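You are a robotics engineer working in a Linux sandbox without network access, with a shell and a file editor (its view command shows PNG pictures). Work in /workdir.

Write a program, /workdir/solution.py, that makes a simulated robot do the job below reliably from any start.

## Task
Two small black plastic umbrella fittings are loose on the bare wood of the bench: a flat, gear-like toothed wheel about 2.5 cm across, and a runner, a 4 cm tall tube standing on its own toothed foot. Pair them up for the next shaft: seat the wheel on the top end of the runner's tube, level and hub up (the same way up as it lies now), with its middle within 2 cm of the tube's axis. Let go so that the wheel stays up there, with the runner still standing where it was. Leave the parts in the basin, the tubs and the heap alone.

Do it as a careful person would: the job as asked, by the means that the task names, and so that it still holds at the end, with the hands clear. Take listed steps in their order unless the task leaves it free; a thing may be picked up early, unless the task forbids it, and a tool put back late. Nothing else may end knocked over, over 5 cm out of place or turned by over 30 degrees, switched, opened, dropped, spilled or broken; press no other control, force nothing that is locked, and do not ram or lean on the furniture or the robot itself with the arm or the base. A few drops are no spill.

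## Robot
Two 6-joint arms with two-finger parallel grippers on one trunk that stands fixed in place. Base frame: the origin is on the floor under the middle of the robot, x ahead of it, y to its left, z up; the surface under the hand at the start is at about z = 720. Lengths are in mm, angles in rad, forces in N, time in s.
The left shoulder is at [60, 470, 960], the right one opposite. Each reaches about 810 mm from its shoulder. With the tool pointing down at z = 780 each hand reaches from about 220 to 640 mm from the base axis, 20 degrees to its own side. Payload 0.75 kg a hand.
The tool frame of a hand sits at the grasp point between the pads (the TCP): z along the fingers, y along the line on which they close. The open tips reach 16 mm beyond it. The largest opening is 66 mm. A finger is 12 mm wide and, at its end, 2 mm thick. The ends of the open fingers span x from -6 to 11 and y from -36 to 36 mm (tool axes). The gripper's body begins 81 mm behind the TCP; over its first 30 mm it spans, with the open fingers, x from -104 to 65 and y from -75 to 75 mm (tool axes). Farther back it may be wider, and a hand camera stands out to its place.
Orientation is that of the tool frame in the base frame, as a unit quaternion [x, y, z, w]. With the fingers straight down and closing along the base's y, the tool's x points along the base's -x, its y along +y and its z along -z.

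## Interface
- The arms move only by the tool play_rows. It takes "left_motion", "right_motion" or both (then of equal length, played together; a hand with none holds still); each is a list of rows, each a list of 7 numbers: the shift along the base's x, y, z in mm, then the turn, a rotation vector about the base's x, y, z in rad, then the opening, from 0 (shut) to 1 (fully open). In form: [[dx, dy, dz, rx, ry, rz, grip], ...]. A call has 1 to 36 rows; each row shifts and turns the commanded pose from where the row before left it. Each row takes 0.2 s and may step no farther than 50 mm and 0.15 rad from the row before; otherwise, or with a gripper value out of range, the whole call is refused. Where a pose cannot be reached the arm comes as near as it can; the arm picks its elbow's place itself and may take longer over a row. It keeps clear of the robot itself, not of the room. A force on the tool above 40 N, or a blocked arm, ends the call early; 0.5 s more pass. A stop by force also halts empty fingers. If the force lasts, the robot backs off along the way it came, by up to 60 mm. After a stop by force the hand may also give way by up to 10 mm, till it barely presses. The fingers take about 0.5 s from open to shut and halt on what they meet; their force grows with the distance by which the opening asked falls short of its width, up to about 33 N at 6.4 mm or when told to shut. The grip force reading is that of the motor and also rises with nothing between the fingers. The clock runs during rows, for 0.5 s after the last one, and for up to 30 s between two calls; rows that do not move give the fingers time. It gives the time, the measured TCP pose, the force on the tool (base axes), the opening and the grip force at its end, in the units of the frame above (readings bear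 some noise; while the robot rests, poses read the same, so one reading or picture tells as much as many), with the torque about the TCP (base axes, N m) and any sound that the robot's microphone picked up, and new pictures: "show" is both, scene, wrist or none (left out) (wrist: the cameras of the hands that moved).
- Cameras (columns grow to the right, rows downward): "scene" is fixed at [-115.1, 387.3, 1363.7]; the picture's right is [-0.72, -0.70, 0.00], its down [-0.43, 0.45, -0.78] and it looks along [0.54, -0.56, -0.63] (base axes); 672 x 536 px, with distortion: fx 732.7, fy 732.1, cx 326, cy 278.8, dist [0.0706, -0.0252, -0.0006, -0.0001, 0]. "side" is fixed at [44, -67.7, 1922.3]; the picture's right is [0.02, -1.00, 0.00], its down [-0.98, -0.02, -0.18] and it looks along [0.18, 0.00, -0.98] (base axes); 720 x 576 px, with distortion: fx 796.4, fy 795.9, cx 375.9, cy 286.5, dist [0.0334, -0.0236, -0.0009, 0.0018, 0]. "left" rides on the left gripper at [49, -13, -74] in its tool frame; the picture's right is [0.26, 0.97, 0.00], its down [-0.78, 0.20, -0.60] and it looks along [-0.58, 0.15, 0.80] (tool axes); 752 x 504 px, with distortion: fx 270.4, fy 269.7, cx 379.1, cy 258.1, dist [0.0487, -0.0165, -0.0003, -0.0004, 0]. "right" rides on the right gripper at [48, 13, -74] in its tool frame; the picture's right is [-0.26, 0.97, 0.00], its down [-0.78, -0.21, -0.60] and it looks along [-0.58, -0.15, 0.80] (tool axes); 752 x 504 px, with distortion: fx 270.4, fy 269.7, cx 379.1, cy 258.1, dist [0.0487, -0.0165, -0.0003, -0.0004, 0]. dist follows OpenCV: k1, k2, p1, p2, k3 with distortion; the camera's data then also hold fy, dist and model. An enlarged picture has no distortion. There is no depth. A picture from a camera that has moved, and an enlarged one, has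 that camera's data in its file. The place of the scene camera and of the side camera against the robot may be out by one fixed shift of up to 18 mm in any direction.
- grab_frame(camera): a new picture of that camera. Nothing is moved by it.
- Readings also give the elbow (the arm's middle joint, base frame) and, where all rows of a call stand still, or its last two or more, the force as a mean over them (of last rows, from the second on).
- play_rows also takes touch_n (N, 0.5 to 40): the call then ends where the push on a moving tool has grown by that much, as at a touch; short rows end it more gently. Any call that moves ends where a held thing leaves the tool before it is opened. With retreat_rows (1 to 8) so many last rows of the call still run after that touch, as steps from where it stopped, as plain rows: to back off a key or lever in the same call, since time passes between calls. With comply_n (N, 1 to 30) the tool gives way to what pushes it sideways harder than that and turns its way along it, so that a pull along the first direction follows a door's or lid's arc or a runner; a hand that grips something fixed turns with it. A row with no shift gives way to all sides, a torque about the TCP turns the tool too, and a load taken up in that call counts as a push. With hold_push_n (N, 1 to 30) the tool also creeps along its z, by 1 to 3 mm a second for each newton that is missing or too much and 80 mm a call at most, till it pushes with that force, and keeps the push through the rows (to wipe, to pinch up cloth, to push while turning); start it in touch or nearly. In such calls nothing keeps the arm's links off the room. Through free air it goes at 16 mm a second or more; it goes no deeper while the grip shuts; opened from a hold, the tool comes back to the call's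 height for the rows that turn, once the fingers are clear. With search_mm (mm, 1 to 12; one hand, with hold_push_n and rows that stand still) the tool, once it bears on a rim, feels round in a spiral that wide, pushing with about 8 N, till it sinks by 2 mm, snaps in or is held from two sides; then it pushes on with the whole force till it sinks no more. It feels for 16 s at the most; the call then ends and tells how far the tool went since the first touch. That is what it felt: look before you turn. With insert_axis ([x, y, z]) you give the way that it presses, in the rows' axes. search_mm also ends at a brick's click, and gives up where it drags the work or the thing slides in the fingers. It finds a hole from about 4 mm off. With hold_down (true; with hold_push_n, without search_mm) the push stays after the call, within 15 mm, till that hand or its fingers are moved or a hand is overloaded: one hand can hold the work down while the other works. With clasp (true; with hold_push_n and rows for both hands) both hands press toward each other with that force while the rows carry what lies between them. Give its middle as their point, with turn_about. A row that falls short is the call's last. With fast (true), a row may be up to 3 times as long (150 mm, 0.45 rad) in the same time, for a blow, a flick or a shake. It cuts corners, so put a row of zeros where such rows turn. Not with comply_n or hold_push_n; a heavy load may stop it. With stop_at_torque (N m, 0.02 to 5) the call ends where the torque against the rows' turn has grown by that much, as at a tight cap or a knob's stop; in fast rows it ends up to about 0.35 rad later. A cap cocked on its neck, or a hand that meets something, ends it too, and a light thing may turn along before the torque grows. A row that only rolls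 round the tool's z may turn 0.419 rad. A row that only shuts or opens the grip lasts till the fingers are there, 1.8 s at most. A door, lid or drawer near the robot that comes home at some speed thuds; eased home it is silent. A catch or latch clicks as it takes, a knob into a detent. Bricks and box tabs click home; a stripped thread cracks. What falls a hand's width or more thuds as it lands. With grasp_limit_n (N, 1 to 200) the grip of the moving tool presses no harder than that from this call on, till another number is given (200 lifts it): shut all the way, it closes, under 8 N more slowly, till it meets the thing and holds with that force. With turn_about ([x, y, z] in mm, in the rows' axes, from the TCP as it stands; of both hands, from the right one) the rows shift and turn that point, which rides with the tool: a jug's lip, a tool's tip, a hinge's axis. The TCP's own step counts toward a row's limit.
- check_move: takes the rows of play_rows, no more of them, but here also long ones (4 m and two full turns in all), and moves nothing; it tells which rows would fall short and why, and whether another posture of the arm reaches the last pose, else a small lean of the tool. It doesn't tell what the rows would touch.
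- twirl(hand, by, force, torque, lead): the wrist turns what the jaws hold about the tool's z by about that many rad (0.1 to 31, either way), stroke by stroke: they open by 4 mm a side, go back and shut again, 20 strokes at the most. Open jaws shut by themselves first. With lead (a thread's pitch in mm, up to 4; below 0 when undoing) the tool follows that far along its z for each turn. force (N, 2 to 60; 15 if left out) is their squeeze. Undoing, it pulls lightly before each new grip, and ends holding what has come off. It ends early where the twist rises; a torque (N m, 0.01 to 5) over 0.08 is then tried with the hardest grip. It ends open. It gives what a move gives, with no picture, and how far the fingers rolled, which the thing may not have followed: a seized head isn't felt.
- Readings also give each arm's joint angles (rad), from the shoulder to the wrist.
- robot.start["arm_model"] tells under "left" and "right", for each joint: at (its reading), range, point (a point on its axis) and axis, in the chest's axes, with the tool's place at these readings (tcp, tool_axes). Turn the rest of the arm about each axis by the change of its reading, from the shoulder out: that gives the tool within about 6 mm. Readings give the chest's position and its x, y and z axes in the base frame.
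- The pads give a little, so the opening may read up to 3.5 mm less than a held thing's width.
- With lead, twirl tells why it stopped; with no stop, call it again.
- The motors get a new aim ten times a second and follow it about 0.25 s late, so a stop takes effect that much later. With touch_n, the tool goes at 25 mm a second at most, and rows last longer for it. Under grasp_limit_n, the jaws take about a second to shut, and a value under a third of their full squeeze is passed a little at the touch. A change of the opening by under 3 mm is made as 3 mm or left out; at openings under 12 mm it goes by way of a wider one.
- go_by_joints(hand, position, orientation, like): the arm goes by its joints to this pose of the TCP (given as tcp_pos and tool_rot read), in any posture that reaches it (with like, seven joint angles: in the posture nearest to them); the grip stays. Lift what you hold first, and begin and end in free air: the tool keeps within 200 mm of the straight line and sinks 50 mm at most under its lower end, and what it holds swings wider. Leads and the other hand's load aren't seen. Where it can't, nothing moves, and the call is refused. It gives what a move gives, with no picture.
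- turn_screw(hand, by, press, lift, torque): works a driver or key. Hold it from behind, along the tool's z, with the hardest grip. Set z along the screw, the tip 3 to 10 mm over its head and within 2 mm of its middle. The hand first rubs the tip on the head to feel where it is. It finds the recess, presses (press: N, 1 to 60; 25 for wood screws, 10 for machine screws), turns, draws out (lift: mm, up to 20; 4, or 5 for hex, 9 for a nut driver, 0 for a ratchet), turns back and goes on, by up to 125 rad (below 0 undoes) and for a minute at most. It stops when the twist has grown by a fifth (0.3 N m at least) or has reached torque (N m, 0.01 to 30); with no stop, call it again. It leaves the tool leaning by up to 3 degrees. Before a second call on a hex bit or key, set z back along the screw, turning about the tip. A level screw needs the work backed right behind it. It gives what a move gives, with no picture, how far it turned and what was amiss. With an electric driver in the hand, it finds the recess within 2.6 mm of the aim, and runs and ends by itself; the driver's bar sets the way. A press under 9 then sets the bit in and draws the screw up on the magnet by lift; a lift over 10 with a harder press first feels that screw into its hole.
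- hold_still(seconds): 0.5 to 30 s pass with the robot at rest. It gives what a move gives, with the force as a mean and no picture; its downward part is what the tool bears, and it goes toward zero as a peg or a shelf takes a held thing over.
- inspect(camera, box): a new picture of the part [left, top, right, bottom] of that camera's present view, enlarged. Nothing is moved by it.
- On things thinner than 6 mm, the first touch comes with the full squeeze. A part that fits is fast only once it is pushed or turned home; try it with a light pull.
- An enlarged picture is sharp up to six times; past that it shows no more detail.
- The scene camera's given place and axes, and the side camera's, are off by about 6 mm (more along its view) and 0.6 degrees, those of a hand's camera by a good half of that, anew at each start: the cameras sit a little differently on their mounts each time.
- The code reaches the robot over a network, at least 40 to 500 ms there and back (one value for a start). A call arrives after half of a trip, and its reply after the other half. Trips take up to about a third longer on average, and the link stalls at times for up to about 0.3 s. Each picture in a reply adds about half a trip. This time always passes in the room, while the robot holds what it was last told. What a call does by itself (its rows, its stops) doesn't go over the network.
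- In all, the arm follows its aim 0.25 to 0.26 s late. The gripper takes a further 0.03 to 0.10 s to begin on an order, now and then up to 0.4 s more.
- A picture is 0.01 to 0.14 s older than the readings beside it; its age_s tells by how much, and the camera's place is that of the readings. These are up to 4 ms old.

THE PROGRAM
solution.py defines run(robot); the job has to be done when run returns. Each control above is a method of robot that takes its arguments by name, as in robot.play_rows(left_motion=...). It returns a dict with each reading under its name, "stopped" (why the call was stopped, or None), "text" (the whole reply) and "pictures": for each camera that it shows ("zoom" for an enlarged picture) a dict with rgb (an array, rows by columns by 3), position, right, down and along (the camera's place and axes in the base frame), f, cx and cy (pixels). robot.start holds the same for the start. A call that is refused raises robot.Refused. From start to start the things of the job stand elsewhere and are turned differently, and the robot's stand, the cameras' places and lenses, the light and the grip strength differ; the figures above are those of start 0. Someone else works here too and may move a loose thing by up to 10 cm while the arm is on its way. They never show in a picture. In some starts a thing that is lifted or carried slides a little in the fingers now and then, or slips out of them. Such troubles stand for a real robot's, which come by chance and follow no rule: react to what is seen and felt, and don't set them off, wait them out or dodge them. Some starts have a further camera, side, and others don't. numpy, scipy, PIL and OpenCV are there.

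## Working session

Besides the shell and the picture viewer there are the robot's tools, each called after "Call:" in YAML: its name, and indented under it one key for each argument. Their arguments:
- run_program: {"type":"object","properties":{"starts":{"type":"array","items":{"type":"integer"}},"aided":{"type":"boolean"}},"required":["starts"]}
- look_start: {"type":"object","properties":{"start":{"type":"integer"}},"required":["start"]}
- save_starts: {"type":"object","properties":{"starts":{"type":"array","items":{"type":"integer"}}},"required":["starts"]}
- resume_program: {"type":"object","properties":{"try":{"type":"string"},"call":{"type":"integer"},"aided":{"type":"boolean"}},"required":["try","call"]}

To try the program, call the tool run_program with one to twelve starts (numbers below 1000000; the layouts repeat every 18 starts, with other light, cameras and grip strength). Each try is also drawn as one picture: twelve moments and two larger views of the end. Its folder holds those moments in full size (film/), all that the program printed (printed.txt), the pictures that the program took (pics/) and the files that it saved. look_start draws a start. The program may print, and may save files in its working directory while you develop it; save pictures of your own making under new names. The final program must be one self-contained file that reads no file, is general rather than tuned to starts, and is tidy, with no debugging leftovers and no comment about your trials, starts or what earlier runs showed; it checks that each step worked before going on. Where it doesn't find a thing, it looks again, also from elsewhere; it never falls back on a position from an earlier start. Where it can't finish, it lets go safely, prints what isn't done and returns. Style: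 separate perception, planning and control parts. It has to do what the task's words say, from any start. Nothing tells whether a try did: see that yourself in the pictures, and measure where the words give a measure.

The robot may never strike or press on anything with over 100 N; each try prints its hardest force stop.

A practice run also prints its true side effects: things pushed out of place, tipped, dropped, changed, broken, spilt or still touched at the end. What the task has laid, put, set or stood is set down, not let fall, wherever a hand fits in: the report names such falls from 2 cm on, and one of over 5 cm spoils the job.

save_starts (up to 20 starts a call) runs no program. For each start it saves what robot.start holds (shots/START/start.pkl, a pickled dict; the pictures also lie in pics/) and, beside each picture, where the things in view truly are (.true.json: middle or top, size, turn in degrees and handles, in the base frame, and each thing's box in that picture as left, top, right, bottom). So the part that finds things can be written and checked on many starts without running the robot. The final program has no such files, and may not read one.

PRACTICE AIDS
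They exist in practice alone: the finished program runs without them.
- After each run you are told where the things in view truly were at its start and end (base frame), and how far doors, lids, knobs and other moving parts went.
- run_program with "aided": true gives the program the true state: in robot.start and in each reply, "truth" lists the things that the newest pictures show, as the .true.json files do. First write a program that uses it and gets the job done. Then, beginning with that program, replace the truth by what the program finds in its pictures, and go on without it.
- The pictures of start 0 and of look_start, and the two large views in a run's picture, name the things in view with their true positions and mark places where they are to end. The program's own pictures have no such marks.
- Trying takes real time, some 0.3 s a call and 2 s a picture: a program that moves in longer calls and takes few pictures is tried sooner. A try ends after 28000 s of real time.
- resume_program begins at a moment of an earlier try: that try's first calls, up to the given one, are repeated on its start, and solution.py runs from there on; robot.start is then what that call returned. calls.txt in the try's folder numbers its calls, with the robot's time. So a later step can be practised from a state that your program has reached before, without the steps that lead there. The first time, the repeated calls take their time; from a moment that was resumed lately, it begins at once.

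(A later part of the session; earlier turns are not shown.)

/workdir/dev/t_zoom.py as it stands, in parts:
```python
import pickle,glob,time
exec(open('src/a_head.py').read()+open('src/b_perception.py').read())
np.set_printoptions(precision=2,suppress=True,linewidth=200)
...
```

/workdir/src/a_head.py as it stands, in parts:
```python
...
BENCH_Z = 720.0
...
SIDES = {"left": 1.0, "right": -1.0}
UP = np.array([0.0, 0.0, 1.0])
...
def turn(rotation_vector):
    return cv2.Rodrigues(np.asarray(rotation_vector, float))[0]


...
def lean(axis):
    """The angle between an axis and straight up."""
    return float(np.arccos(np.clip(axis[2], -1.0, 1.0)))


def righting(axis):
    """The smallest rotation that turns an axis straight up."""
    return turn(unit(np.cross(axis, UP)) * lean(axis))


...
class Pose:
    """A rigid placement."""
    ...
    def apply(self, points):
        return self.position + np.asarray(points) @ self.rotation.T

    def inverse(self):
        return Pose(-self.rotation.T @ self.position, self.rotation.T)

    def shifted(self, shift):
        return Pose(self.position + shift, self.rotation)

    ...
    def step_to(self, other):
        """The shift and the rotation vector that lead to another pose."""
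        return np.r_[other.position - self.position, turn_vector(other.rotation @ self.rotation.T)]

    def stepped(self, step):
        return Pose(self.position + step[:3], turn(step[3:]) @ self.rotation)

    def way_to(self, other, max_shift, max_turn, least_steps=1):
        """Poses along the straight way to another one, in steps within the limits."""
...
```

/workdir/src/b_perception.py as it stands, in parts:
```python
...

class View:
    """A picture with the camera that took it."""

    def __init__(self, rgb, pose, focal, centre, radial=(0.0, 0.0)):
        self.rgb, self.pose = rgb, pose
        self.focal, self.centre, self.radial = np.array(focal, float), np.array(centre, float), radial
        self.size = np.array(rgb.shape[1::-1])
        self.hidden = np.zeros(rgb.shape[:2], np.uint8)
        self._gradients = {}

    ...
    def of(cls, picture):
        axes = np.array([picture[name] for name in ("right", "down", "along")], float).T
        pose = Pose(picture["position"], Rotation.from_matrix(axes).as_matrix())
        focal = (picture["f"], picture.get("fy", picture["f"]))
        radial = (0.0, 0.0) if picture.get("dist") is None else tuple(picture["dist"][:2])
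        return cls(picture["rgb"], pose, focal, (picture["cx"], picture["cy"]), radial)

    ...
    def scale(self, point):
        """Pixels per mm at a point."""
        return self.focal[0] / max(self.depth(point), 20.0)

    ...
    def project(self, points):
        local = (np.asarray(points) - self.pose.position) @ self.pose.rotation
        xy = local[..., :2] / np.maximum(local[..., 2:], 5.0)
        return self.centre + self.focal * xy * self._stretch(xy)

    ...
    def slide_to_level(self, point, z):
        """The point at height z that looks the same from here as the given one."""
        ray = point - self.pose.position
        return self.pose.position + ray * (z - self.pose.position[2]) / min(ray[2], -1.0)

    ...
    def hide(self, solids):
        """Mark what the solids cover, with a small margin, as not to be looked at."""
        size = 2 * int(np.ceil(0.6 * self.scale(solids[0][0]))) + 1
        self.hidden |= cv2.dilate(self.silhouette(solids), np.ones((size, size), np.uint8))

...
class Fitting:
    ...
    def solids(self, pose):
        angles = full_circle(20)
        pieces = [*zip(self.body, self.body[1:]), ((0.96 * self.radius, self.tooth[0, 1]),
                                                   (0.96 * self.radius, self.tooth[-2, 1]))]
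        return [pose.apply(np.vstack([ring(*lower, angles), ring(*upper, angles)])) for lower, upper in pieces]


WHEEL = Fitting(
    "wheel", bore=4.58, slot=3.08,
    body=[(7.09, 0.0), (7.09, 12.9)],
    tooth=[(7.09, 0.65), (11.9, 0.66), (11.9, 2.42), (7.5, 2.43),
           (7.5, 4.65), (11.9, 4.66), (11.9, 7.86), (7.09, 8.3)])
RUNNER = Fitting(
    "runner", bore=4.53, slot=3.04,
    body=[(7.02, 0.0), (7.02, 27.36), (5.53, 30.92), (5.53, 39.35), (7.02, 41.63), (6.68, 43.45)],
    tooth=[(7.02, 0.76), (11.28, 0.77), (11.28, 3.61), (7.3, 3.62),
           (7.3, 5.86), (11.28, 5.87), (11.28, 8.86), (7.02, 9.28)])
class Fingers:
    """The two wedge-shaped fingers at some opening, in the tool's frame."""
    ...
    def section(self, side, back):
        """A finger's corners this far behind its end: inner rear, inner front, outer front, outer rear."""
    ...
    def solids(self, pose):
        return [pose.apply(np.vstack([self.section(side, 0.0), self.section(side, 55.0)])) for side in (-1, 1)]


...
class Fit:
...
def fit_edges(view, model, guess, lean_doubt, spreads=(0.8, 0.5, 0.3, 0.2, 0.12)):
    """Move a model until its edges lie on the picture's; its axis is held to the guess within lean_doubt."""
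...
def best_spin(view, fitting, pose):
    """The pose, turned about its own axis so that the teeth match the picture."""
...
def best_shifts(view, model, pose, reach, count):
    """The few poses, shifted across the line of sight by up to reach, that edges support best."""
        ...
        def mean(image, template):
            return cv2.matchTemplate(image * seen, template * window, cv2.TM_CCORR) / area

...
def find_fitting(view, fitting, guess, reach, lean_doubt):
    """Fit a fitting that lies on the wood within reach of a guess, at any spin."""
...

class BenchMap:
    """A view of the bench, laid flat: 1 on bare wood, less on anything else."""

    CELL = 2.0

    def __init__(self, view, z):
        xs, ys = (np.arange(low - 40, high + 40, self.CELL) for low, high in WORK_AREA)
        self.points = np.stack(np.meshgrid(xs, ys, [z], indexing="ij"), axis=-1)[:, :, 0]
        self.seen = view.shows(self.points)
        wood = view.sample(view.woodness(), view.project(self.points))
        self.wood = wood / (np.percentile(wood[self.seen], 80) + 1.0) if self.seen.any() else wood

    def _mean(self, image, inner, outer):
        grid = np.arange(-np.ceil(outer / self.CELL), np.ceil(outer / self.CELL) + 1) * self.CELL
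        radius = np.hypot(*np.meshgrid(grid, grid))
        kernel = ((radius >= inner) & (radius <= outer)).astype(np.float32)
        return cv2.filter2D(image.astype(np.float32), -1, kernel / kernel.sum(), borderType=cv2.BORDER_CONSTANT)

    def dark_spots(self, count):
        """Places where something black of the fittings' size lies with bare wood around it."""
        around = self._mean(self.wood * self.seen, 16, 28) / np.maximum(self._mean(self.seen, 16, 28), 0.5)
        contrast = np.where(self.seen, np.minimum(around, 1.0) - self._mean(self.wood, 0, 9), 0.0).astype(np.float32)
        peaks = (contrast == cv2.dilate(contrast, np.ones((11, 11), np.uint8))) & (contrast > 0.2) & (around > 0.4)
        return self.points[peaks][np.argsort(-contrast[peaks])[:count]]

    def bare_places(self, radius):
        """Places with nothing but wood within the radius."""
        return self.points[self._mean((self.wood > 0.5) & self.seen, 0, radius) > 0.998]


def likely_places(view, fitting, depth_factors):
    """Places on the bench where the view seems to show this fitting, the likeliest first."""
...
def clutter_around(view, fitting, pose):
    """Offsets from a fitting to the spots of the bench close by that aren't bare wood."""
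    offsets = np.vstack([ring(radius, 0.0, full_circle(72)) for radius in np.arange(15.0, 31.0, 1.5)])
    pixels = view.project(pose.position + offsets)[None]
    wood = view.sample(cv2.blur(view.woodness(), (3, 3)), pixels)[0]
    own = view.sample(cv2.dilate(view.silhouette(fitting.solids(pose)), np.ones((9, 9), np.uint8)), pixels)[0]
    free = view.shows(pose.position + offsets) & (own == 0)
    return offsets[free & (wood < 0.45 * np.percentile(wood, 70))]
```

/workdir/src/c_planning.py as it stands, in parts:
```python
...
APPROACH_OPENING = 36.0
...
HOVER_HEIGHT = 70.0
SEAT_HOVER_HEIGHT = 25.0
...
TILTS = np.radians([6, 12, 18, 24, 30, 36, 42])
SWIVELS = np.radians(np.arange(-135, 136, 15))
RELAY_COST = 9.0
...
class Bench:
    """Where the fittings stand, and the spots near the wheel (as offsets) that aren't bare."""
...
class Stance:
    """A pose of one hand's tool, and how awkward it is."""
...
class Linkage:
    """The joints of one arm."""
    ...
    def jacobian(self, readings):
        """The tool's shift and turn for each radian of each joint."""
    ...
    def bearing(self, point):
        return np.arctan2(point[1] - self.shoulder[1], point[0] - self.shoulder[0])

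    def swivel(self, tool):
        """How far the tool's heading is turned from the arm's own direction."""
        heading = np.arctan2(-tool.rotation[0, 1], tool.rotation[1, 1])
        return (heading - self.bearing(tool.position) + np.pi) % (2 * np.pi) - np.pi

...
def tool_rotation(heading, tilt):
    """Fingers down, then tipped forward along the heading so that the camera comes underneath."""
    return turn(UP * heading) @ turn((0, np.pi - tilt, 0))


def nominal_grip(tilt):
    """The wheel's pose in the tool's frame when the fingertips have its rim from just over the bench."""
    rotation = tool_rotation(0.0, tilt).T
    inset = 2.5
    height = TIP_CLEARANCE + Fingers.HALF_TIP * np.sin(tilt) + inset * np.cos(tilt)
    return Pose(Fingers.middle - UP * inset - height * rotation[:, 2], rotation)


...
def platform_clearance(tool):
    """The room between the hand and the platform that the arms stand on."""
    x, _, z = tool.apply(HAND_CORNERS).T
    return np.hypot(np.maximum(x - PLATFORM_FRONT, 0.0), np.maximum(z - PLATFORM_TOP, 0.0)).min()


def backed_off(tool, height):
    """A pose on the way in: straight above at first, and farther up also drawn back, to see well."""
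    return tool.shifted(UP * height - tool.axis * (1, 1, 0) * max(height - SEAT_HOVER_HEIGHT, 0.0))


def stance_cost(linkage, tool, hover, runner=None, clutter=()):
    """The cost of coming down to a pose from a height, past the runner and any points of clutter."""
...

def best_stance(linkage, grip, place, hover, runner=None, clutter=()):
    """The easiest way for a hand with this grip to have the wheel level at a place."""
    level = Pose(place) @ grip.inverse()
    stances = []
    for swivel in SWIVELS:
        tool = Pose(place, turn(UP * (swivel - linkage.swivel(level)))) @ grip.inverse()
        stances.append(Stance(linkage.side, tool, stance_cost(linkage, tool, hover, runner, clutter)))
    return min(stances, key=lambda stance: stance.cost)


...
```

```bash
cd /workdir; python3 - <<'E'
s=open('src/c_planning.py').read()
a=s.index('def best_stance'); 
s=s[:a]+'''def stances(linkage, grip, place, hover, runner=None, clutter=()):
    """The workable ways for a hand with this grip to have the wheel level at a place."""
    level = Pose(place) @ grip.inverse()
    tools = [Pose(place, turn(UP * (swivel - linkage.swivel(level)))) @ grip.inverse() for swivel in SWIVELS]
    options = [Stance(linkage.side, tool, stance_cost(linkage, tool, hover, runner, clutter)) for tool in tools]
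    return [stance for stance in options if stance.cost < np.inf]


def seating_stances(linkage, grip, runner):
    return stances(linkage, grip, runner + UP * RUNNER.height, SEAT_HOVER_HEIGHT)


def least_cost(options, at_most):
    return min([stance.cost for stance in options] + [at_most])


def tilt_cost(tilt):
    """The camera sees best under the held wheel with the hand tipped a little."""
    return ((tilt - 0.33) / 0.22) ** 2


def cheapest(priced):
    return min(priced, key=lambda pair: pair[0])[1] if priced else None


def plan_way(linkage, start, goal):
    """Poses that lead from one hovering pose to another, high enough to clear the platform."""
    def heading(pose):
        return linkage.bearing(pose.position) + linkage.swivel(pose)

    swing = heading(goal) - heading(start)
    unswung = Pose(goal.position, turn(-UP * swing) @ goal.rotation)
    straight = [start] + start.way_to(unswung, 25.0, 0.06, abs(swing) / 0.09)
    straight = [Pose(pose.position, turn(UP * swing * share) @ pose.rotation)
                for pose, share in zip(straight, np.linspace(0.0, 1.0, len(straight)))]
    room = min(platform_clearance(start), platform_clearance(goal), 25.0) - 2.0
    for floor in min(start.position[2], goal.position[2]) + np.arange(0.0, 120.0, 20.0):
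        way = [pose.shifted(UP * max(floor - pose.position[2], 0.0)) for pose in straight]
        if min(map(platform_clearance, way)) >= room:
            break
    return way + [goal]


def way_cost(linkage, start, goal):
    way = plan_way(linkage, start, goal)
    return 0.02 * len(way) + 0.5 * min(max(map(linkage.strain, way)), 12.0)


def grasp_cost(linkage, tool, bench):
    return stance_cost(linkage, tool, HOVER_HEIGHT, bench.runner, bench.wheel + bench.clutter)


def plan_grasp(linkages, bench):
    """The best stance to take the wheel in, counting what it costs to seat it with that grip."""
    priced = []
    for linkage, tilt in itertools.product(linkages, TILTS):
        grip = nominal_grip(tilt)
        onward = tilt_cost(tilt) + least_cost(seating_stances(linkage, grip, bench.runner), RELAY_COST)
        priced += [(stance.cost + onward, stance) for stance in
                   stances(linkage, grip, bench.wheel, HOVER_HEIGHT, bench.runner, bench.wheel + bench.clutter)]
    return cheapest(priced)


def plan_seating(linkage, grip, runner, start):
    """The best stance to seat the held wheel in, coming from a start pose."""
    return cheapest([(stance.cost + way_cost(linkage, start, backed_off(stance.tool, SEAT_HOVER_HEIGHT)), stance)
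                     for stance in seating_stances(linkage, grip, runner)])


def plan_relay(linkage, grip, linkages, runner, places, start):
    """The best stance to lay the held wheel on one of the places, from where some hand can seat it."""
    seater, seating_grip = cheapest([
        (tilt_cost(tilt) + least_cost(seating_stances(other, nominal_grip(tilt), runner), 100.0),
         (other, nominal_grip(tilt))) for other, tilt in itertools.product(linkages, TILTS)])
    priced = []
    for place in places:
        onward = least_cost(stances(seater, seating_grip, place, HOVER_HEIGHT, runner), 100.0)
        priced += [(stance.cost + onward, stance) for stance in stances(linkage, grip, place, HOVER_HEIGHT, runner)]
    return cheapest([(cost + way_cost(linkage, start, backed_off(stance.tool, HOVER_HEIGHT)), stance)
                     for cost, stance in sorted(priced, key=lambda pair: pair[0])[:20]])


'''
open('src/c_planning.py','w').write(s)
s=open('src/b_perception.py').read()
s=s.replace("    return offsets[free & (wood < 0.45 * np.percentile(wood, 70))]","    return offsets[free & (wood < 0.45 * np.percentile(wood, 70))] + UP * 2.0")
s=s.rstrip('\n')+'\n\n\n'
open('src/b_perception.py','w').write(s)
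s=open('src/a_head.py').read().rstrip('\n')+'\n\n\n'
open('src/a_head.py','w').write(s)
E
cat > src/b2_cameras.py <<'E'
class Camera:
    """A fixed camera."""

    DEPTH_FACTORS = (1.0,)
    LEAN_DOUBT = 0.01

    def __init__(self, robot, name):
        self.robot, self.name = robot, name
        self.whole = View.of(robot.start["pictures"][name])

    def _view(self, picture):
        return View.of(picture)

    def _place(self, view, fit):
        return view.slide_to_level(fit.pose.position, BENCH_Z)

    def frame(self):
        return self._view(self.robot.grab_frame(camera=self.name)["pictures"][self.name])

    def close_up(self, solids, margin):
        """An enlarged view of the solids and a margin around them."""
        corners, size = np.vstack(solids), self.whole.size
        pixels = self.whole.project(corners)
        low, high = pixels.min(axis=0), pixels.max(axis=0)
        wanted = high - low + 2.4 * margin * self.whole.scale(corners.mean(axis=0))
        extent = np.floor(size * np.clip((wanted / size).max(), 0.17, 0.99))
        corner = np.clip(np.round((low + high - extent) / 2), 0, size - extent - 1)
        box = [int(value) for value in (*corner, *(corner + extent))]
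        return self._view(self.robot.inspect(camera=self.name, box=box)["pictures"]["zoom"])

    def spot(self, fitting):
        """Search the whole picture; gives the fitting's place and the clutter around it, or None."""
        for place in likely_places(self.frame(), fitting, self.DEPTH_FACTORS)[:4]:
            view = self.close_up(fitting.solids(Pose(place)), 22.0)
            fits = {model: find_fitting(view, model, Pose(place), 15.0, self.LEAN_DOUBT) for model in (WHEEL, RUNNER)}
            fit = fits[fitting]
            if fit.quality >= max(GOOD_FIT, *(other.quality for other in fits.values())):
                return self._place(view, fit), clutter_around(view, fitting, fit.pose)
        return None


class HandCamera(Camera):
    """A camera on a hand. It also tells how the hand truly leans, against things that stand upright."""

    DEPTH_FACTORS = (0.8, 0.9, 1.0, 1.12, 1.25)
    LEAN_DOUBT = 0.06

    def __init__(self, robot, arm):
        super().__init__(robot, arm.side)
        self.arm = arm
        self.stated_mount = self.mount = arm.reading.inverse() @ self.whole.pose
        self.correction = np.eye(3)
        self.calibrated = False
        self.grip = None

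    @property
    def tool(self):
        """The tool's pose, as well as it is known."""
        return Pose(self.arm.reading.position, self.correction @ self.arm.reading.rotation)

    def _view(self, picture):
        view = View.of(picture)
        self.arm.reading = view.pose @ self.stated_mount.inverse()
        view.pose = self.tool @ self.mount
        return view

    def _place(self, view, fit):
        return self._level_by(fit.pose).position

    def _level_by(self, upright):
        """Correct the hand's lean so that something seen to lean stands upright; gives its new pose."""
        local = self.tool.inverse() @ upright
        self.correction = righting(upright.axis) @ self.correction
        return self.tool @ local

    def _masked(self, view):
        view.hide(Fingers(self.arm.width).solids(self.tool))
        if self.grip is not None:
            view.hide(WHEEL.solids(self.tool @ self.grip))
        return view

    def _aimed(self, solids, margin):
        self.whole.pose = self.tool @ self.mount
        return super().close_up(solids, margin)

    def frame(self):
        return self._masked(super().frame())

    def close_up(self, solids, margin):
        return self._masked(self._aimed(solids, margin))

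    def calibrate(self):
        """Find where the camera truly sits against the empty fingers."""
        fingers = Fingers(self.arm.width)
        tips = [self.tool.apply(fingers.section(side, back)) for side in (-1, 1) for back in (0.0, 18.0)]
        view = self._aimed(tips, 8.0)
        fit = max((fit_edges(view, fingers, guess, 0.01, (1.5, 0.8, 0.8, 0.5, 0.3, 0.2))
                   for guess in best_shifts(view, fingers, self.tool, 9.0, 4)), key=lambda fit: fit.quality)
        if fit.quality > GOOD_FIT:
            self.mount, self.calibrated = fit.pose.inverse() @ view.pose, True

    def sight(self, fitting, guess):
        """The pose of a fitting that stands on the bench near a guess, or None."""
        for reach in (10.0, 45.0):
            view = self.close_up(fitting.solids(guess), reach)
            fit = find_fitting(view, fitting, guess, reach, self.LEAN_DOUBT)
            if fit.quality > GOOD_FIT:
                return self._level_by(fit.pose)
        return None

    def sight_held(self):
        """Follow the wheel in the fingers; tells whether it is still there."""
        guess = self.tool @ self.grip
        view = self._aimed(WHEEL.solids(guess), 10.0)
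        view.hide(Fingers(self.arm.width).solids(self.tool))
        fit = track_fitting(view, WHEEL, self.tool @ self.grip)
        if fit.quality > GOOD_FIT:
            self.grip = self.tool.inverse() @ fit.pose
        return fit.quality > GOOD_FIT

    def sight_pair(self, wheel, runner):
        """The poses of the wheel and of the runner that it should rest on, or None."""
        view = self.close_up(WHEEL.solids(wheel) + RUNNER.solids(runner), 10.0)
        upper = track_fitting(view, WHEEL, wheel)
        view.hide(WHEEL.solids(upper.pose))
        lower = find_fitting(view, RUNNER, runner, 10.0, self.LEAN_DOUBT)
        return (upper.pose, lower.pose) if min(upper.quality, lower.quality) > GOOD_FIT else None


E
python3 - <<'E'
s=open('/workdir/src/b_perception.py').read()
s=s.replace('''class BenchMap:''','''def track_fitting(view, fitting, guess):
    """Fit a fitting that may have slid or tipped a little from a guess, on any background."""
    fit = fit_edges(view, fitting, guess, 0.1)
    if fit.quality < SURE_FIT:
        starts = [best_spin(view, fitting, pose) for pose in best_shifts(view, fitting, guess, 9.0, 6)]
        fit = max([fit] + [fit_edges(view, fitting, start, 0.3, WIDE_SPREADS) for start in starts],
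                  key=lambda option: option.quality)
    return fit


class BenchMap:''')
s=s.replace('''class View:
    """A picture''','''GOOD_FIT, SURE_FIT = 0.33, 0.45
WIDE_SPREADS = (1.5, 0.8, 0.8, 0.5, 0.3, 0.2, 0.12)


class View:
    """A picture''')
open('/workdir/src/b_perception.py','w').write(s)
s=open('/workdir/src/b2_cameras.py').read()
s=s.replace("(1.5, 0.8, 0.8, 0.5, 0.3, 0.2))","WIDE_SPREADS)")
open('/workdir/src/b2_cameras.py','w').write(s)
E
cat > src/d_control.py <<'E'
# ---------------------------------------------------------------------------
# Control: the arms, and the steps of the job
# ---------------------------------------------------------------------------

FULL_OPENING = 66.0
GRIP_FORCE = 20.0
HELD_WIDTHS = (18.0, 26.0)
ATTEMPTS = 12


class Setback(Exception):
    """A step didn't work; the job goes on from what is seen."""


class Unfinished(Exception):
    """The job can't be finished."""


class Arm:
    """Brings an arm's readings to a wanted pose.

    Friction makes each joint stop short of its command by bias + play one way
    and bias - play the other. Both are learned, and added to the command.
    """

    PLAY = np.array([0.003, 0.023, 0.006, 0.004, 0.0045, 0.004])
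    SAG = 16.0
    WEIGHTS = np.array([1.0, 1.0, 1.0, 200.0, 200.0, 200.0])

    def __init__(self, robot, side):
        self.robot, self.side = robot, side
        self.linkage = Linkage(robot.start, side)
        self.bias, self.play = np.array([0.0, -0.008, 0.0, 0.0, 0.0, 0.0]), self.PLAY.copy()
        self.moves = 0
        self._read(robot.start)
        self.command, self.opening = self.reading, self.width

    def _read(self, reply):
        rotation = Rotation.from_quat(reply[f"{self.side}_tool_rot"]).as_matrix()
        self.reading = Pose(reply[f"{self.side}_tcp_pos"], rotation)
        self.width = reply[f"{self.side}_gripper_width"]
        self.jacobian = self.linkage.jacobian(reply[f"{self.side}_joint angles"])

    def _joint_step(self, goal):
        weighted = self.jacobian * self.WEIGHTS[:, None]
        return np.linalg.solve(weighted.T @ weighted + 25.0 * np.eye(6),
                               weighted.T @ (self.WEIGHTS * self.reading.step_to(goal)))

    def _send(self, commands, **options):
        steps = []
        for command in commands:
            for pose in self.command.way_to(command, 30.0, 0.13):
                steps.append(self.command.step_to(pose).tolist())
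                self.command = pose
        rows = [step + [min(self.opening / FULL_OPENING, 1.0)] for step in steps]
        for first in range(0, len(rows), 36):
            reply = self.robot.play_rows(**{f"{self.side}_motion": rows[first:first + 36]}, **options)
            self._read(reply)
            if reply["stopped"]:
                self.command = self.reading.stepped(self.jacobian @ self.bias)
                raise Setback(f"the {self.side} arm was stopped: {reply['stopped']}")

    def sweep(self, way):
        """Follow a long way, never below it."""
        self._send([pose.shifted(UP * self.SAG) for pose in way] + [way[-1].shifted(UP * self.SAG)])

    def move(self, goal):
        """Go a short way, gently and to about a millimetre."""
        sense = np.clip(self._joint_step(goal) / 0.002, -1.0, 1.0)
        lead = self.jacobian @ (self.bias + sense * self.play)
        self._send([pose.stepped(lead) for pose in (self.reading, *self.reading.way_to(goal, 8.0, 0.04, 2), goal)])
        miss = np.clip(self._joint_step(goal), -0.03, 0.03) * np.abs(sense)
        self.moves += 1
        self.bias += (0.4 + 0.5 / self.moves) * miss
        self.play = np.clip(self.play + 0.15 * sense * miss, 0.3 * self.PLAY, 2.0 * self.PLAY)

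    def lower_until_held(self, depth):
        """Go down in small steps until something bears the hand; tells whether it came to that."""
        start = self.reading.position[2] - self.command.position[2]
        for _ in range(int(depth / 4.0)):
            self._send([self.command.shifted(-UP * 2.0), self.command.shifted(-UP * 4.0)])
            if self.reading.position[2] - self.command.position[2] - start > 6.0:
                return True
        return False

    def set_opening(self, opening):
        self.opening = opening
        self._send([self.command], grasp_limit_n=GRIP_FORCE)


class Hand:
    """An arm that is steered by its camera."""

    def __init__(self, robot, side):
        self.side = side
        self.arm = Arm(robot, side)
        self.camera = HandCamera(robot, self.arm)
        self.linkage = self.arm.linkage

    @property
    def tool(self):
        return self.camera.tool

    @property
    def holds_wheel(self):
        return self.camera.grip is not None

    def _as_read(self, tool):
        return Pose(tool.position, self.camera.correction.T @ tool.rotation)

    def move(self, tool):
        self.arm.move(self._as_read(tool))

    def risen(self):
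        """The present pose, or the one above it where the fingertips clear the runner."""
        tips = self.tool.apply(Fingers.middle)[2] - BENCH_Z
        return self.tool.shifted(UP * max(HOVER_HEIGHT - tips, 0.0))

    def rise(self):
        if self.risen().position[2] > self.tool.position[2] + 5.0:
            self.move(self.risen())

    def travel(self, tool):
        self.rise()
        self.arm.sweep([self._as_read(pose) for pose in plan_way(self.linkage, self.risen(), tool)])

    def park(self):
        self.travel(Pose((380.0, 420.0 * SIDES[self.side], 940.0), tool_rotation(0.0, 0.0)))

    def release(self):
        self.camera.grip = None
        self.arm.set_opening(APPROACH_OPENING)

    def check_hold(self):
        """Make sure that the wheel is still between the fingers, and note how it sits there."""
        if not (HELD_WIDTHS[0] < self.arm.width < HELD_WIDTHS[1] and self.camera.sight_held()):
            raise Setback("the wheel isn't in the fingers as it should be")

    def close_in(self, aim, tolerance):
        """Come down on the pose that aim() gives, asking it anew after each step."""
        for _ in range(24):
            goal = aim()
            step = self.tool.step_to(goal)
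            aside, height, twist = np.linalg.norm(step[:2]), -step[2], np.linalg.norm(step[3:])
            if aside > tolerance or twist > 0.04:
                stop = max(0.45 * height, min(2.0 * aside + 60.0 * twist, 18.0))
            elif height > 1.2:
                stop = 0.3 * height if height > 8.0 else 0.0
            else:
                return
            too_low = height < min(stop - 3.0, 10.0)
            self.move(self.tool.shifted(UP * (stop - height)) if too_low else backed_off(goal, stop))
        raise Setback("the hand didn't settle where it was wanted")


class Job:
    """Finds the fittings, takes the wheel and seats it on the runner."""

    def __init__(self, robot):
        self.hands = {side: Hand(robot, side) for side in SIDES}
        self.linkages = [hand.linkage for hand in self.hands.values()]
        self.cameras = [Camera(robot, name) for name in ("scene", "side") if name in robot.start["pictures"]]
        self.bench = Bench()
        self.hand = None

    def do(self):
        for hand in self.hands.values():
            hand.park()
        for _ in range(ATTEMPTS):
            try:
                if self.hand is None or not self.hand.holds_wheel:
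                    self.take_wheel()
                if self.deliver_wheel():
                    self.employ(None)
                    return
            except Setback as setback:
                print(f"Trying again: {setback}.")
                self.recover()
        raise Unfinished("no attempt worked")

    def employ(self, hand):
        """Only one hand is over the bench at a time."""
        if self.hand not in (None, hand):
            self.hand.park()
        self.hand = hand

    def recover(self):
        hand = self.hand
        if hand is None:
            return
        if hand.holds_wheel and hand.arm.width < 5.0:
            hand.release()
        hand.rise()

    def lookouts(self):
        """The cameras to search with, moving the arms out of the way or to new viewpoints in between."""
        if self.hand is not None:
            yield self.hand.camera
        yield from self.cameras
        if self.hand is not None:
            self.employ(None)
            yield from self.cameras
        for hand in self.hands.values():
            self.employ(hand)
            for x, y in ((320.0, 230.0), (440.0, 150.0), (330.0, 40.0)):
                place = np.array([x, y * SIDES[hand.side], BENCH_Z + 150.0])
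                hand.travel(Pose(place, tool_rotation(hand.linkage.bearing(place), 0.0)))
                yield hand.camera

    def locate(self, fitting):
        for camera in self.lookouts():
            found = camera.spot(fitting)
            if found is not None:
                return found
        raise Unfinished(f"the {fitting.name} wasn't found")

    def take_wheel(self):
        bench = self.bench
        bench.runner, _ = self.locate(RUNNER)
        bench.wheel, bench.clutter = self.locate(WHEEL)
        stance = plan_grasp(self.linkages, bench)
        if stance is None:
            raise Unfinished("neither hand can reach the wheel")
        hand = self.hands[stance.side]
        self.employ(hand)
        hand.travel(backed_off(stance.tool, HOVER_HEIGHT))
        if not hand.camera.calibrated:
            hand.camera.calibrate()
        hand.release()
        wheel = Pose(bench.wheel)

        def aim():
            nonlocal wheel
            wheel = hand.camera.sight(WHEEL, wheel)
            if wheel is None:
                raise Setback("the wheel isn't where it was")
            return stance.tool.shifted(wheel.position - bench.wheel)

        hand.close_in(aim, 1.8)
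        hand.camera.grip = hand.tool.inverse() @ wheel
        hand.arm.set_opening(0.0)
        try:
            hand.check_hold()
        except Setback:
            hand.release()
            raise

    def deliver_wheel(self):
        """Seat the held wheel, or pass it on by way of the bench; tells whether it is seated."""
        hand = self.hand
        stance = plan_seating(hand.linkage, hand.camera.grip, self.bench.runner, hand.risen())
        if stance is None:
            self.lay_wheel_down()
            return False
        hand.travel(backed_off(stance.tool, SEAT_HOVER_HEIGHT))
        runner = Pose(self.bench.runner)

        def aim():
            nonlocal runner
            hand.check_hold()
            runner = hand.camera.sight(RUNNER, runner)
            if runner is None:
                self.bench.runner, _ = self.locate(RUNNER)
                raise Setback("the runner isn't where it was")
            wheel = hand.tool @ hand.camera.grip
            seat = Pose(runner.apply(UP * RUNNER.height), righting(wheel.axis) @ wheel.rotation)
            return seat @ hand.camera.grip.inverse()

        hand.close_in(aim, 1.8)
        wheel = hand.tool @ hand.camera.grip
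        hand.release()
        hand.move(hand.tool.shifted(UP * SEAT_HOVER_HEIGHT))
        pair = hand.camera.sight_pair(wheel, runner)
        if pair is None or not is_seated(*pair):
            raise Setback("the wheel didn't stay on the runner")
        return True

    def lay_wheel_down(self):
        hand = self.hand
        places = np.vstack([BenchMap(camera.frame(), BENCH_Z).bare_places(42.0) for camera in self.cameras])
        places = places[::max(len(places) // 120, 1)]
        stance = plan_relay(hand.linkage, hand.camera.grip, self.linkages, self.bench.runner, places, hand.risen())
        if stance is None:
            raise Unfinished("there is no free place for the wheel")
        hand.travel(backed_off(stance.tool, HOVER_HEIGHT))
        for height in (30.0, 12.0):
            hand.move(backed_off(stance.tool, height))
        if not hand.arm.lower_until_held(40.0):
            raise Setback("the bench wasn't felt under the wheel")
        hand.release()
        hand.rise()


def is_seated(wheel, runner):
    on_top = runner.inverse() @ wheel
    return (np.linalg.norm(on_top.position[:2]) < 6.0 and abs(on_top.position[2] - RUNNER.height) < 4.0
            and lean(on_top.axis) < 0.15)


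def run(robot):
    try:
        Job(robot).do()
        print("The wheel is seated on the runner.")
    except Unfinished as reason:
        print(f"Not done: the wheel isn't seated on the runner, as {reason}.")
E
cat > dev/hooks.py <<'E'


# ---- dev hooks ----
import pickle as _pk, time as _tm
np.set_printoptions(precision=1, suppress=True, linewidth=200)
_LOG = []; _S = dict(t=0.0, n=0, truth=None)
def _wrap(name):
    f = globals()[name]
    def g(view, model, guess, *a):
        t0 = _tm.process_time(); r = f(view, model, guess, *a)
        _LOG.append(dict(kind=name, rgb=cv2.imencode('.png', view.rgb)[1] if not _LOG or _S.get('v') is not view else None, pose=(view.pose.position, view.pose.rotation), focal=view.focal, centre=view.centre, radial=view.radial,
                         hidden=cv2.imencode('.png', view.hidden)[1], model=getattr(model, 'name', 'fingers'), guess=(guess.position, guess.rotation), args=a, fit=(r.pose.position, r.pose.rotation), q=r.quality, call=_S['n']))
        _S['v'] = view
        print(f'  [{len(_LOG)-1}] {name[:5]} {getattr(model,"name","")} q {r.quality:.2f} at {r.pose.position} d {r.pose.position-guess.position} lean {np.degrees(lean(r.pose.axis)):.1f} px/mm {view.scale(r.pose.position):.1f} {_tm.process_time()-t0:.1f}s')
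        return r
    globals()[name] = g
_wrap('find_fitting'); _wrap('track_fitting')
_mv = Arm.move
def _move(self, goal):
    st = self.reading.step_to(goal); j = self._joint_step(goal)
    _mv(self, goal); e = goal.step_to(self.reading)
    print(f' move {st[:3]} {np.degrees(st[3:])} -> miss {e[:3]} {np.degrees(e[3:])} | j {np.round(j*1e3).astype(int)} jm {self._joint_step(goal)*1e3} b {np.round(self.bias*1e3).astype(int)} p {np.round(self.play*1e3).astype(int)}')
Arm.move = _move
_sw = Arm.sweep
def _sweep(self, way):
    _sw(self, way); e = way[-1].step_to(self.reading)
    print(f' sweep {self.side} to {way[-1].position} n {len(way)} miss {e[:3]} {np.degrees(e[3:])}')
Arm.sweep = _sweep
_cal = HandCamera.calibrate
def _calib(self):
    _cal(self); e = self.stated_mount.step_to(self.mount); print(' calib', self.calibrated, e[:3], np.degrees(e[3:]))
HandCamera.calibrate = _calib
_sh = HandCamera.sight_held
def _held(self):
    r = _sh(self); print('  grip', self.grip.position, 'axis', np.round(self.grip.axis*57.3,1), 'w', self.arm.width); return r
HandCamera.sight_held = _held
_is = is_seated
def is_seated(w, r):
    o = r.inverse() @ w; print(' seated?', o.position - UP*RUNNER.height, np.degrees(lean(o.axis))); return _is(w, r)
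_pg = plan_grasp
def plan_grasp(l, b):
    s = _pg(l, b)
    if s: print('plan', s.side, 'tilt %.0f cost %.1f' % (180-np.degrees(lean(s.tool.axis)), s.cost), 'swivel %.0f' % np.degrees([x for x in l if x.side == s.side][0].swivel(s.tool)), b.wheel, b.runner, 'clutter', len(b.clutter))
    return s
class _Spy:
    def __init__(self, robot): self._r = robot; self.start = robot.start; self.Refused = robot.Refused
    def __getattr__(self, name):
        def call(**k):
            r = getattr(self._r, name)(**k); _S['n'] += 1; _S['t'] = r.get('time_s', _S['t'])
            if r.get('stopped'): print('STOPPED', _S['n'], r['text'][:700])
            if 'grasp_limit_n' in k: print(' grip call', _S['n'], 't', _S['t'], [(r[h+'_gripper_width'], r[h+'_grasp_force']) for h in SIDES])
            for t in r.get('truth') or []:
                if 'notch' in t['name'] or 'runner' in t['name']:
                    v = (t['centre'], t.get('tilt'))
                    if _S.get(t['name']) != v: _S[t['name']] = v; print('   TRUTH', t['name'][:14], v)
            return r
        return call
_run = run
def run(robot):
    try: _run(_Spy(robot))
    finally:
        print('calls', _S['n'], 'time', _S['t']); _pk.dump(_LOG, open('fits.pkl', 'wb'))
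E
cat > dev/build.sh <<'E'
#!/bin/sh
cd /workdir
cat src/a_head.py src/b_perception.py src/b2_cameras.py src/c_planning.py src/d_control.py > dev/final.py
if [ "$1" = final ]; then cp dev/final.py solution.py; else cat dev/final.py dev/hooks.py > solution.py; fi
python3 -c "import ast;ast.parse(open('solution.py').read())" && wc -l solution.py
E
chmod +x dev/build.sh; dev/build.sh; python3 -c "import solution"; rm -rf __pycache__
```

```text
1239 solution.py
```

Call:
run_program:
  starts: [8]
  aided: true

```text
start 8: the program ran to its end; ended at 123 s after 102 calls; force stops 0; side effects: none; picture: runs/008_start8/film.png
truly, at the start (base frame, mm): fallen notch middle [404.0, 48.0, 726.0], turned -80.0 degrees; upright runner in the heap middle [351.0, -42.0, 742.0], turned 74.0 degrees; stretcher middle [528.0, -111.0, 721.0], turned to 0.0 degrees (shut 0.0, open 165.0); stretcher middle [546.0, -115.0, 721.0], turned to 0.0 degrees (shut 0.0, open 165.0); umbrella rib middle [525.0, 33.0, 721.0], turned -90.0 degrees; stretcher middle [562.0, -119.0, 721.0], turned to 0.0 degrees (shut 0.0, open 165.0); umbrella rib middle [543.0, 29.0, 721.0], turned -90.0 degrees; stretcher middle [580.0, -111.0, 721.0], turned to 0.0 degrees (shut 0.0, open 165.0); umbrella rib middle [559.0, 25.0, 721.0], turned -90.0 degrees; stretcher middle [596.0, -115.0, 721.0], turned to 0.0 degrees (shut 0.0, open 165.0); umbrella rib middle [577.0, 33.0, 721.0], turned -90.0 degrees; stretcher middle [614.0, -119.0, 721.0], turned to 0.0 degrees (shut 0.0, open 165.0); umbrella rib middle [593.0, 29.0, 721.0], turned -90.0 degrees; stretcher middle [630.0, -111.0, 721.0], turned to 0.0 degrees (shut 0.0, open 165.0); umbrella rib middle [611.0, 25.0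, 721.0], turned -90.0 degrees; umbrella rib middle [627.0, 33.0, 721.0], turned -90.0 degrees
truly, at the end (base frame, mm): fallen notch middle [351.0, -41.0, 770.0], turned -108.0 degrees; upright runner in the heap middle [351.0, -42.0, 742.0], turned 74.0 degrees; threaded umbrella rib middle [337.0, 622.0, 722.0], turned 95.0 degrees; threaded umbrella rib middle [332.0, 621.0, 722.0], turned 95.0 degrees; threaded umbrella rib middle [327.0, 621.0, 722.0], turned 95.0 degrees; threaded umbrella rib middle [323.0, 621.0, 722.0], turned 95.0 degrees; threaded umbrella rib middle [318.0, 620.0, 722.0], turned 95.0 degrees; threaded umbrella rib middle [313.0, 620.0, 722.0], turned 95.0 degrees; threaded umbrella rib middle [308.0, 619.0, 722.0], turned 95.0 degrees; threaded umbrella rib middle [303.0, 619.0, 722.0], turned 95.0 degrees; handle of the blue end nippers middle [554.0, -543.0, 725.0], turned to 15.0 degrees (shut 0.0, open 15.0); blue end nippers middle [572.0, -550.0, 725.0], turned -118.0 degrees; umbrella handle middle [687.0, 290.0, 732.0], turned -177.0 degrees; green tub middle [720.0, -490.0, 753.0], turned -90.0 degrees; aluminium basin middle [600.0, 698.0, 750.0], turned -90.0 degrees; stretcher middle [528.0, -111.0, 721.0], turned to 0.0 degrees (shut 0.0, open 165.0)
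truly, parts that move: stretcher turns from 0 (shut) to 165 (open) degrees: 0 at the start, 0 to 0 on the way, 0 at the end; stretcher turns from 0 (shut) to 165 (open) degrees: 0 at the start, 0 to 0 on the way, 0 at the end; stretcher turns from 0 (shut) to 165 (open) degrees: 0 at the start, 0 to 0 on the way, 0 at the end; stretcher turns from 0 (shut) to 165 (open) degrees: 0 at the start, 0 to 0 on the way, 0 at the end; stretcher turns from 0 (shut) to 165 (open) degrees: 0 at the start, 0 to 0 on the way, 0 at the end; stretcher turns from 0 (shut) to 165 (open) degrees: 0 at the start, 0 to 0 on the way, 0 at the end; stretcher turns from 0 (shut) to 165 (open) degrees: 0 at the start, 0 to 0 on the way, 0 at the end; handle of the blue end nippers turns from 0 (shut) to 15 (open) degrees: 15 at the start, 15 to 15 on the way, 15 at the end
.8] d [ 0.1 -0.1 -0.1] lean 0.6 px/mm 10.5 0.1s
  grip [ 5.9  0.3 21.8] axis [-17.8  -0.1 -54.5] w 22.9
  [46] find_ runner q 0.48 at [344.5 -51.7 724.7] d [-0.  -0.2  0. ] lean 0.1 px/mm 6.9 0.2s
   TRUTH fallen notch ([348.0, -42.0, 773.0], 1)
 move [ 1.1 -1.5 -1.4] [ 0.3  0.4 -0. ] -> miss [-1.1 -0.3 -0.7] [-0.2  0.3 -0. ] | j [ -2  12 -20  10  15  -9] jm [  0.5   0.   -2.5 -10.3   3.4   6.1] b [  6 -10 -17 -23  10  19] p [ 2 25  8  4  4  1]
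   TRUTH fallen notch ([348.0, -42.0, 774.0], 1)
  [47] track wheel q 0.50 at [342.3 -51.3 771.5] d [-0.  0.  0.] lean 0.4 px/mm 10.5 0.1s
  grip [ 5.9  0.3 21.8] axis [-17.8  -0.  -54.5] w 22.9
   TRUTH fallen notch ([349.0, -42.0, 774.0], 1)
  [48] find_ runner q 0.48 at [344.6 -51.3 724.5] d [ 0.1  0.3 -0.2] lean 0.1 px/mm 6.9 0.2s
   TRUTH fallen notch ([349.0, -41.0, 774.0], 0)
 move [2.  0.1 0.8] [ 0.2 -0.3  0. ] -> miss [-0.1  0.4  0.2] [ 0.4  0.3 -0.1] | j [-1  2 -6 -9  5  3] jm [  0.7  -2.8   8.7  -4.1 -14.8   5.2] b [  6 -11 -14 -25   4  21] p [ 2 24  7  5  2  2]
   TRUTH fallen notch ([349.0, -41.0, 775.0], 0)
  [49] track wheel q 0.50 at [343.2 -50.8 772.9] d [ 0. -0. -0.] lean 0.3 px/mm 10.5 0.1s
  grip [ 5.9  0.3 21.8] axis [-17.8  -0.  -54.5] w 22.9
   TRUTH fallen notch ([350.0, -41.0, 775.0], 0)
  [50] find_ runner q 0.47 at [344.2 -51.5 724.7] d [-0.3 -0.3  0.2] lean 0.1 px/mm 6.9 0.2s
   TRUTH fallen notch ([352.0, -41.0, 771.0], 1)
 move [ 0.9 -0.6 -4.8] [-0.2 -0.2  0. ] -> miss [2. 0. 1.] [ 0.2 -0.4  0.1] | j [ -1  10   0  -3 -14   2] jm [ 0.7 -1.   5.3 10.6 -3.8 -5.8] b [  6 -11 -13 -21   2  19] p [ 2 24  7  3  3  1]
  [51] track wheel q 0.51 at [344.9 -51.1 769.2] d [-0.  0.  0.] lean 0.4 px/mm 10.5 0.1s
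  grip [ 5.9  0.3 21.7] axis [-17.9  -0.  -54.4] w 22.9
  [52] find_ runner q 0.47 at [343.8 -51.7 724.6] d [-0.4 -0.2 -0. ] lean 0.1 px/mm 6.9 0.2s
 grip call 99 t 114.8 [(35.9, 0.0), (66.0, 0.0)]
   TRUTH fallen notch ([351.0, -41.0, 770.0], 0)
 move [ 0.  0. 25.] [-0. -0.  0.] -> miss [ 1.6 -3.3  2. ] [-0.1  0.2  0.2] | j [  0 -45  -5   6  50  -8] jm [  0.5  -9.5  26.   -4.6 -16.7  -0.1] b [  6 -15  -3 -23  -5  19] p [ 2 26  3  2  1  1]
  [53] track wheel q 0.52 at [344.9 -50.5 767.7] d [ 0.1  0.6 -1.3] lean 0.2 px/mm 7.2 0.1s
  [54] find_ runner q 0.47 at [344.3 -51.4 724.1] d [ 0.4  0.5 -0.5] lean 0.2 px/mm 6.0 0.2s
 seated? [1.  0.6 0.1] 0.06410847992237875
 sweep left to [380. 420. 940.] n 22 miss [-3.9 -2.1 11.5] [-0.6  1.4 -0. ]
The wheel is seated on the runner.
calls 102 time 122.9
```

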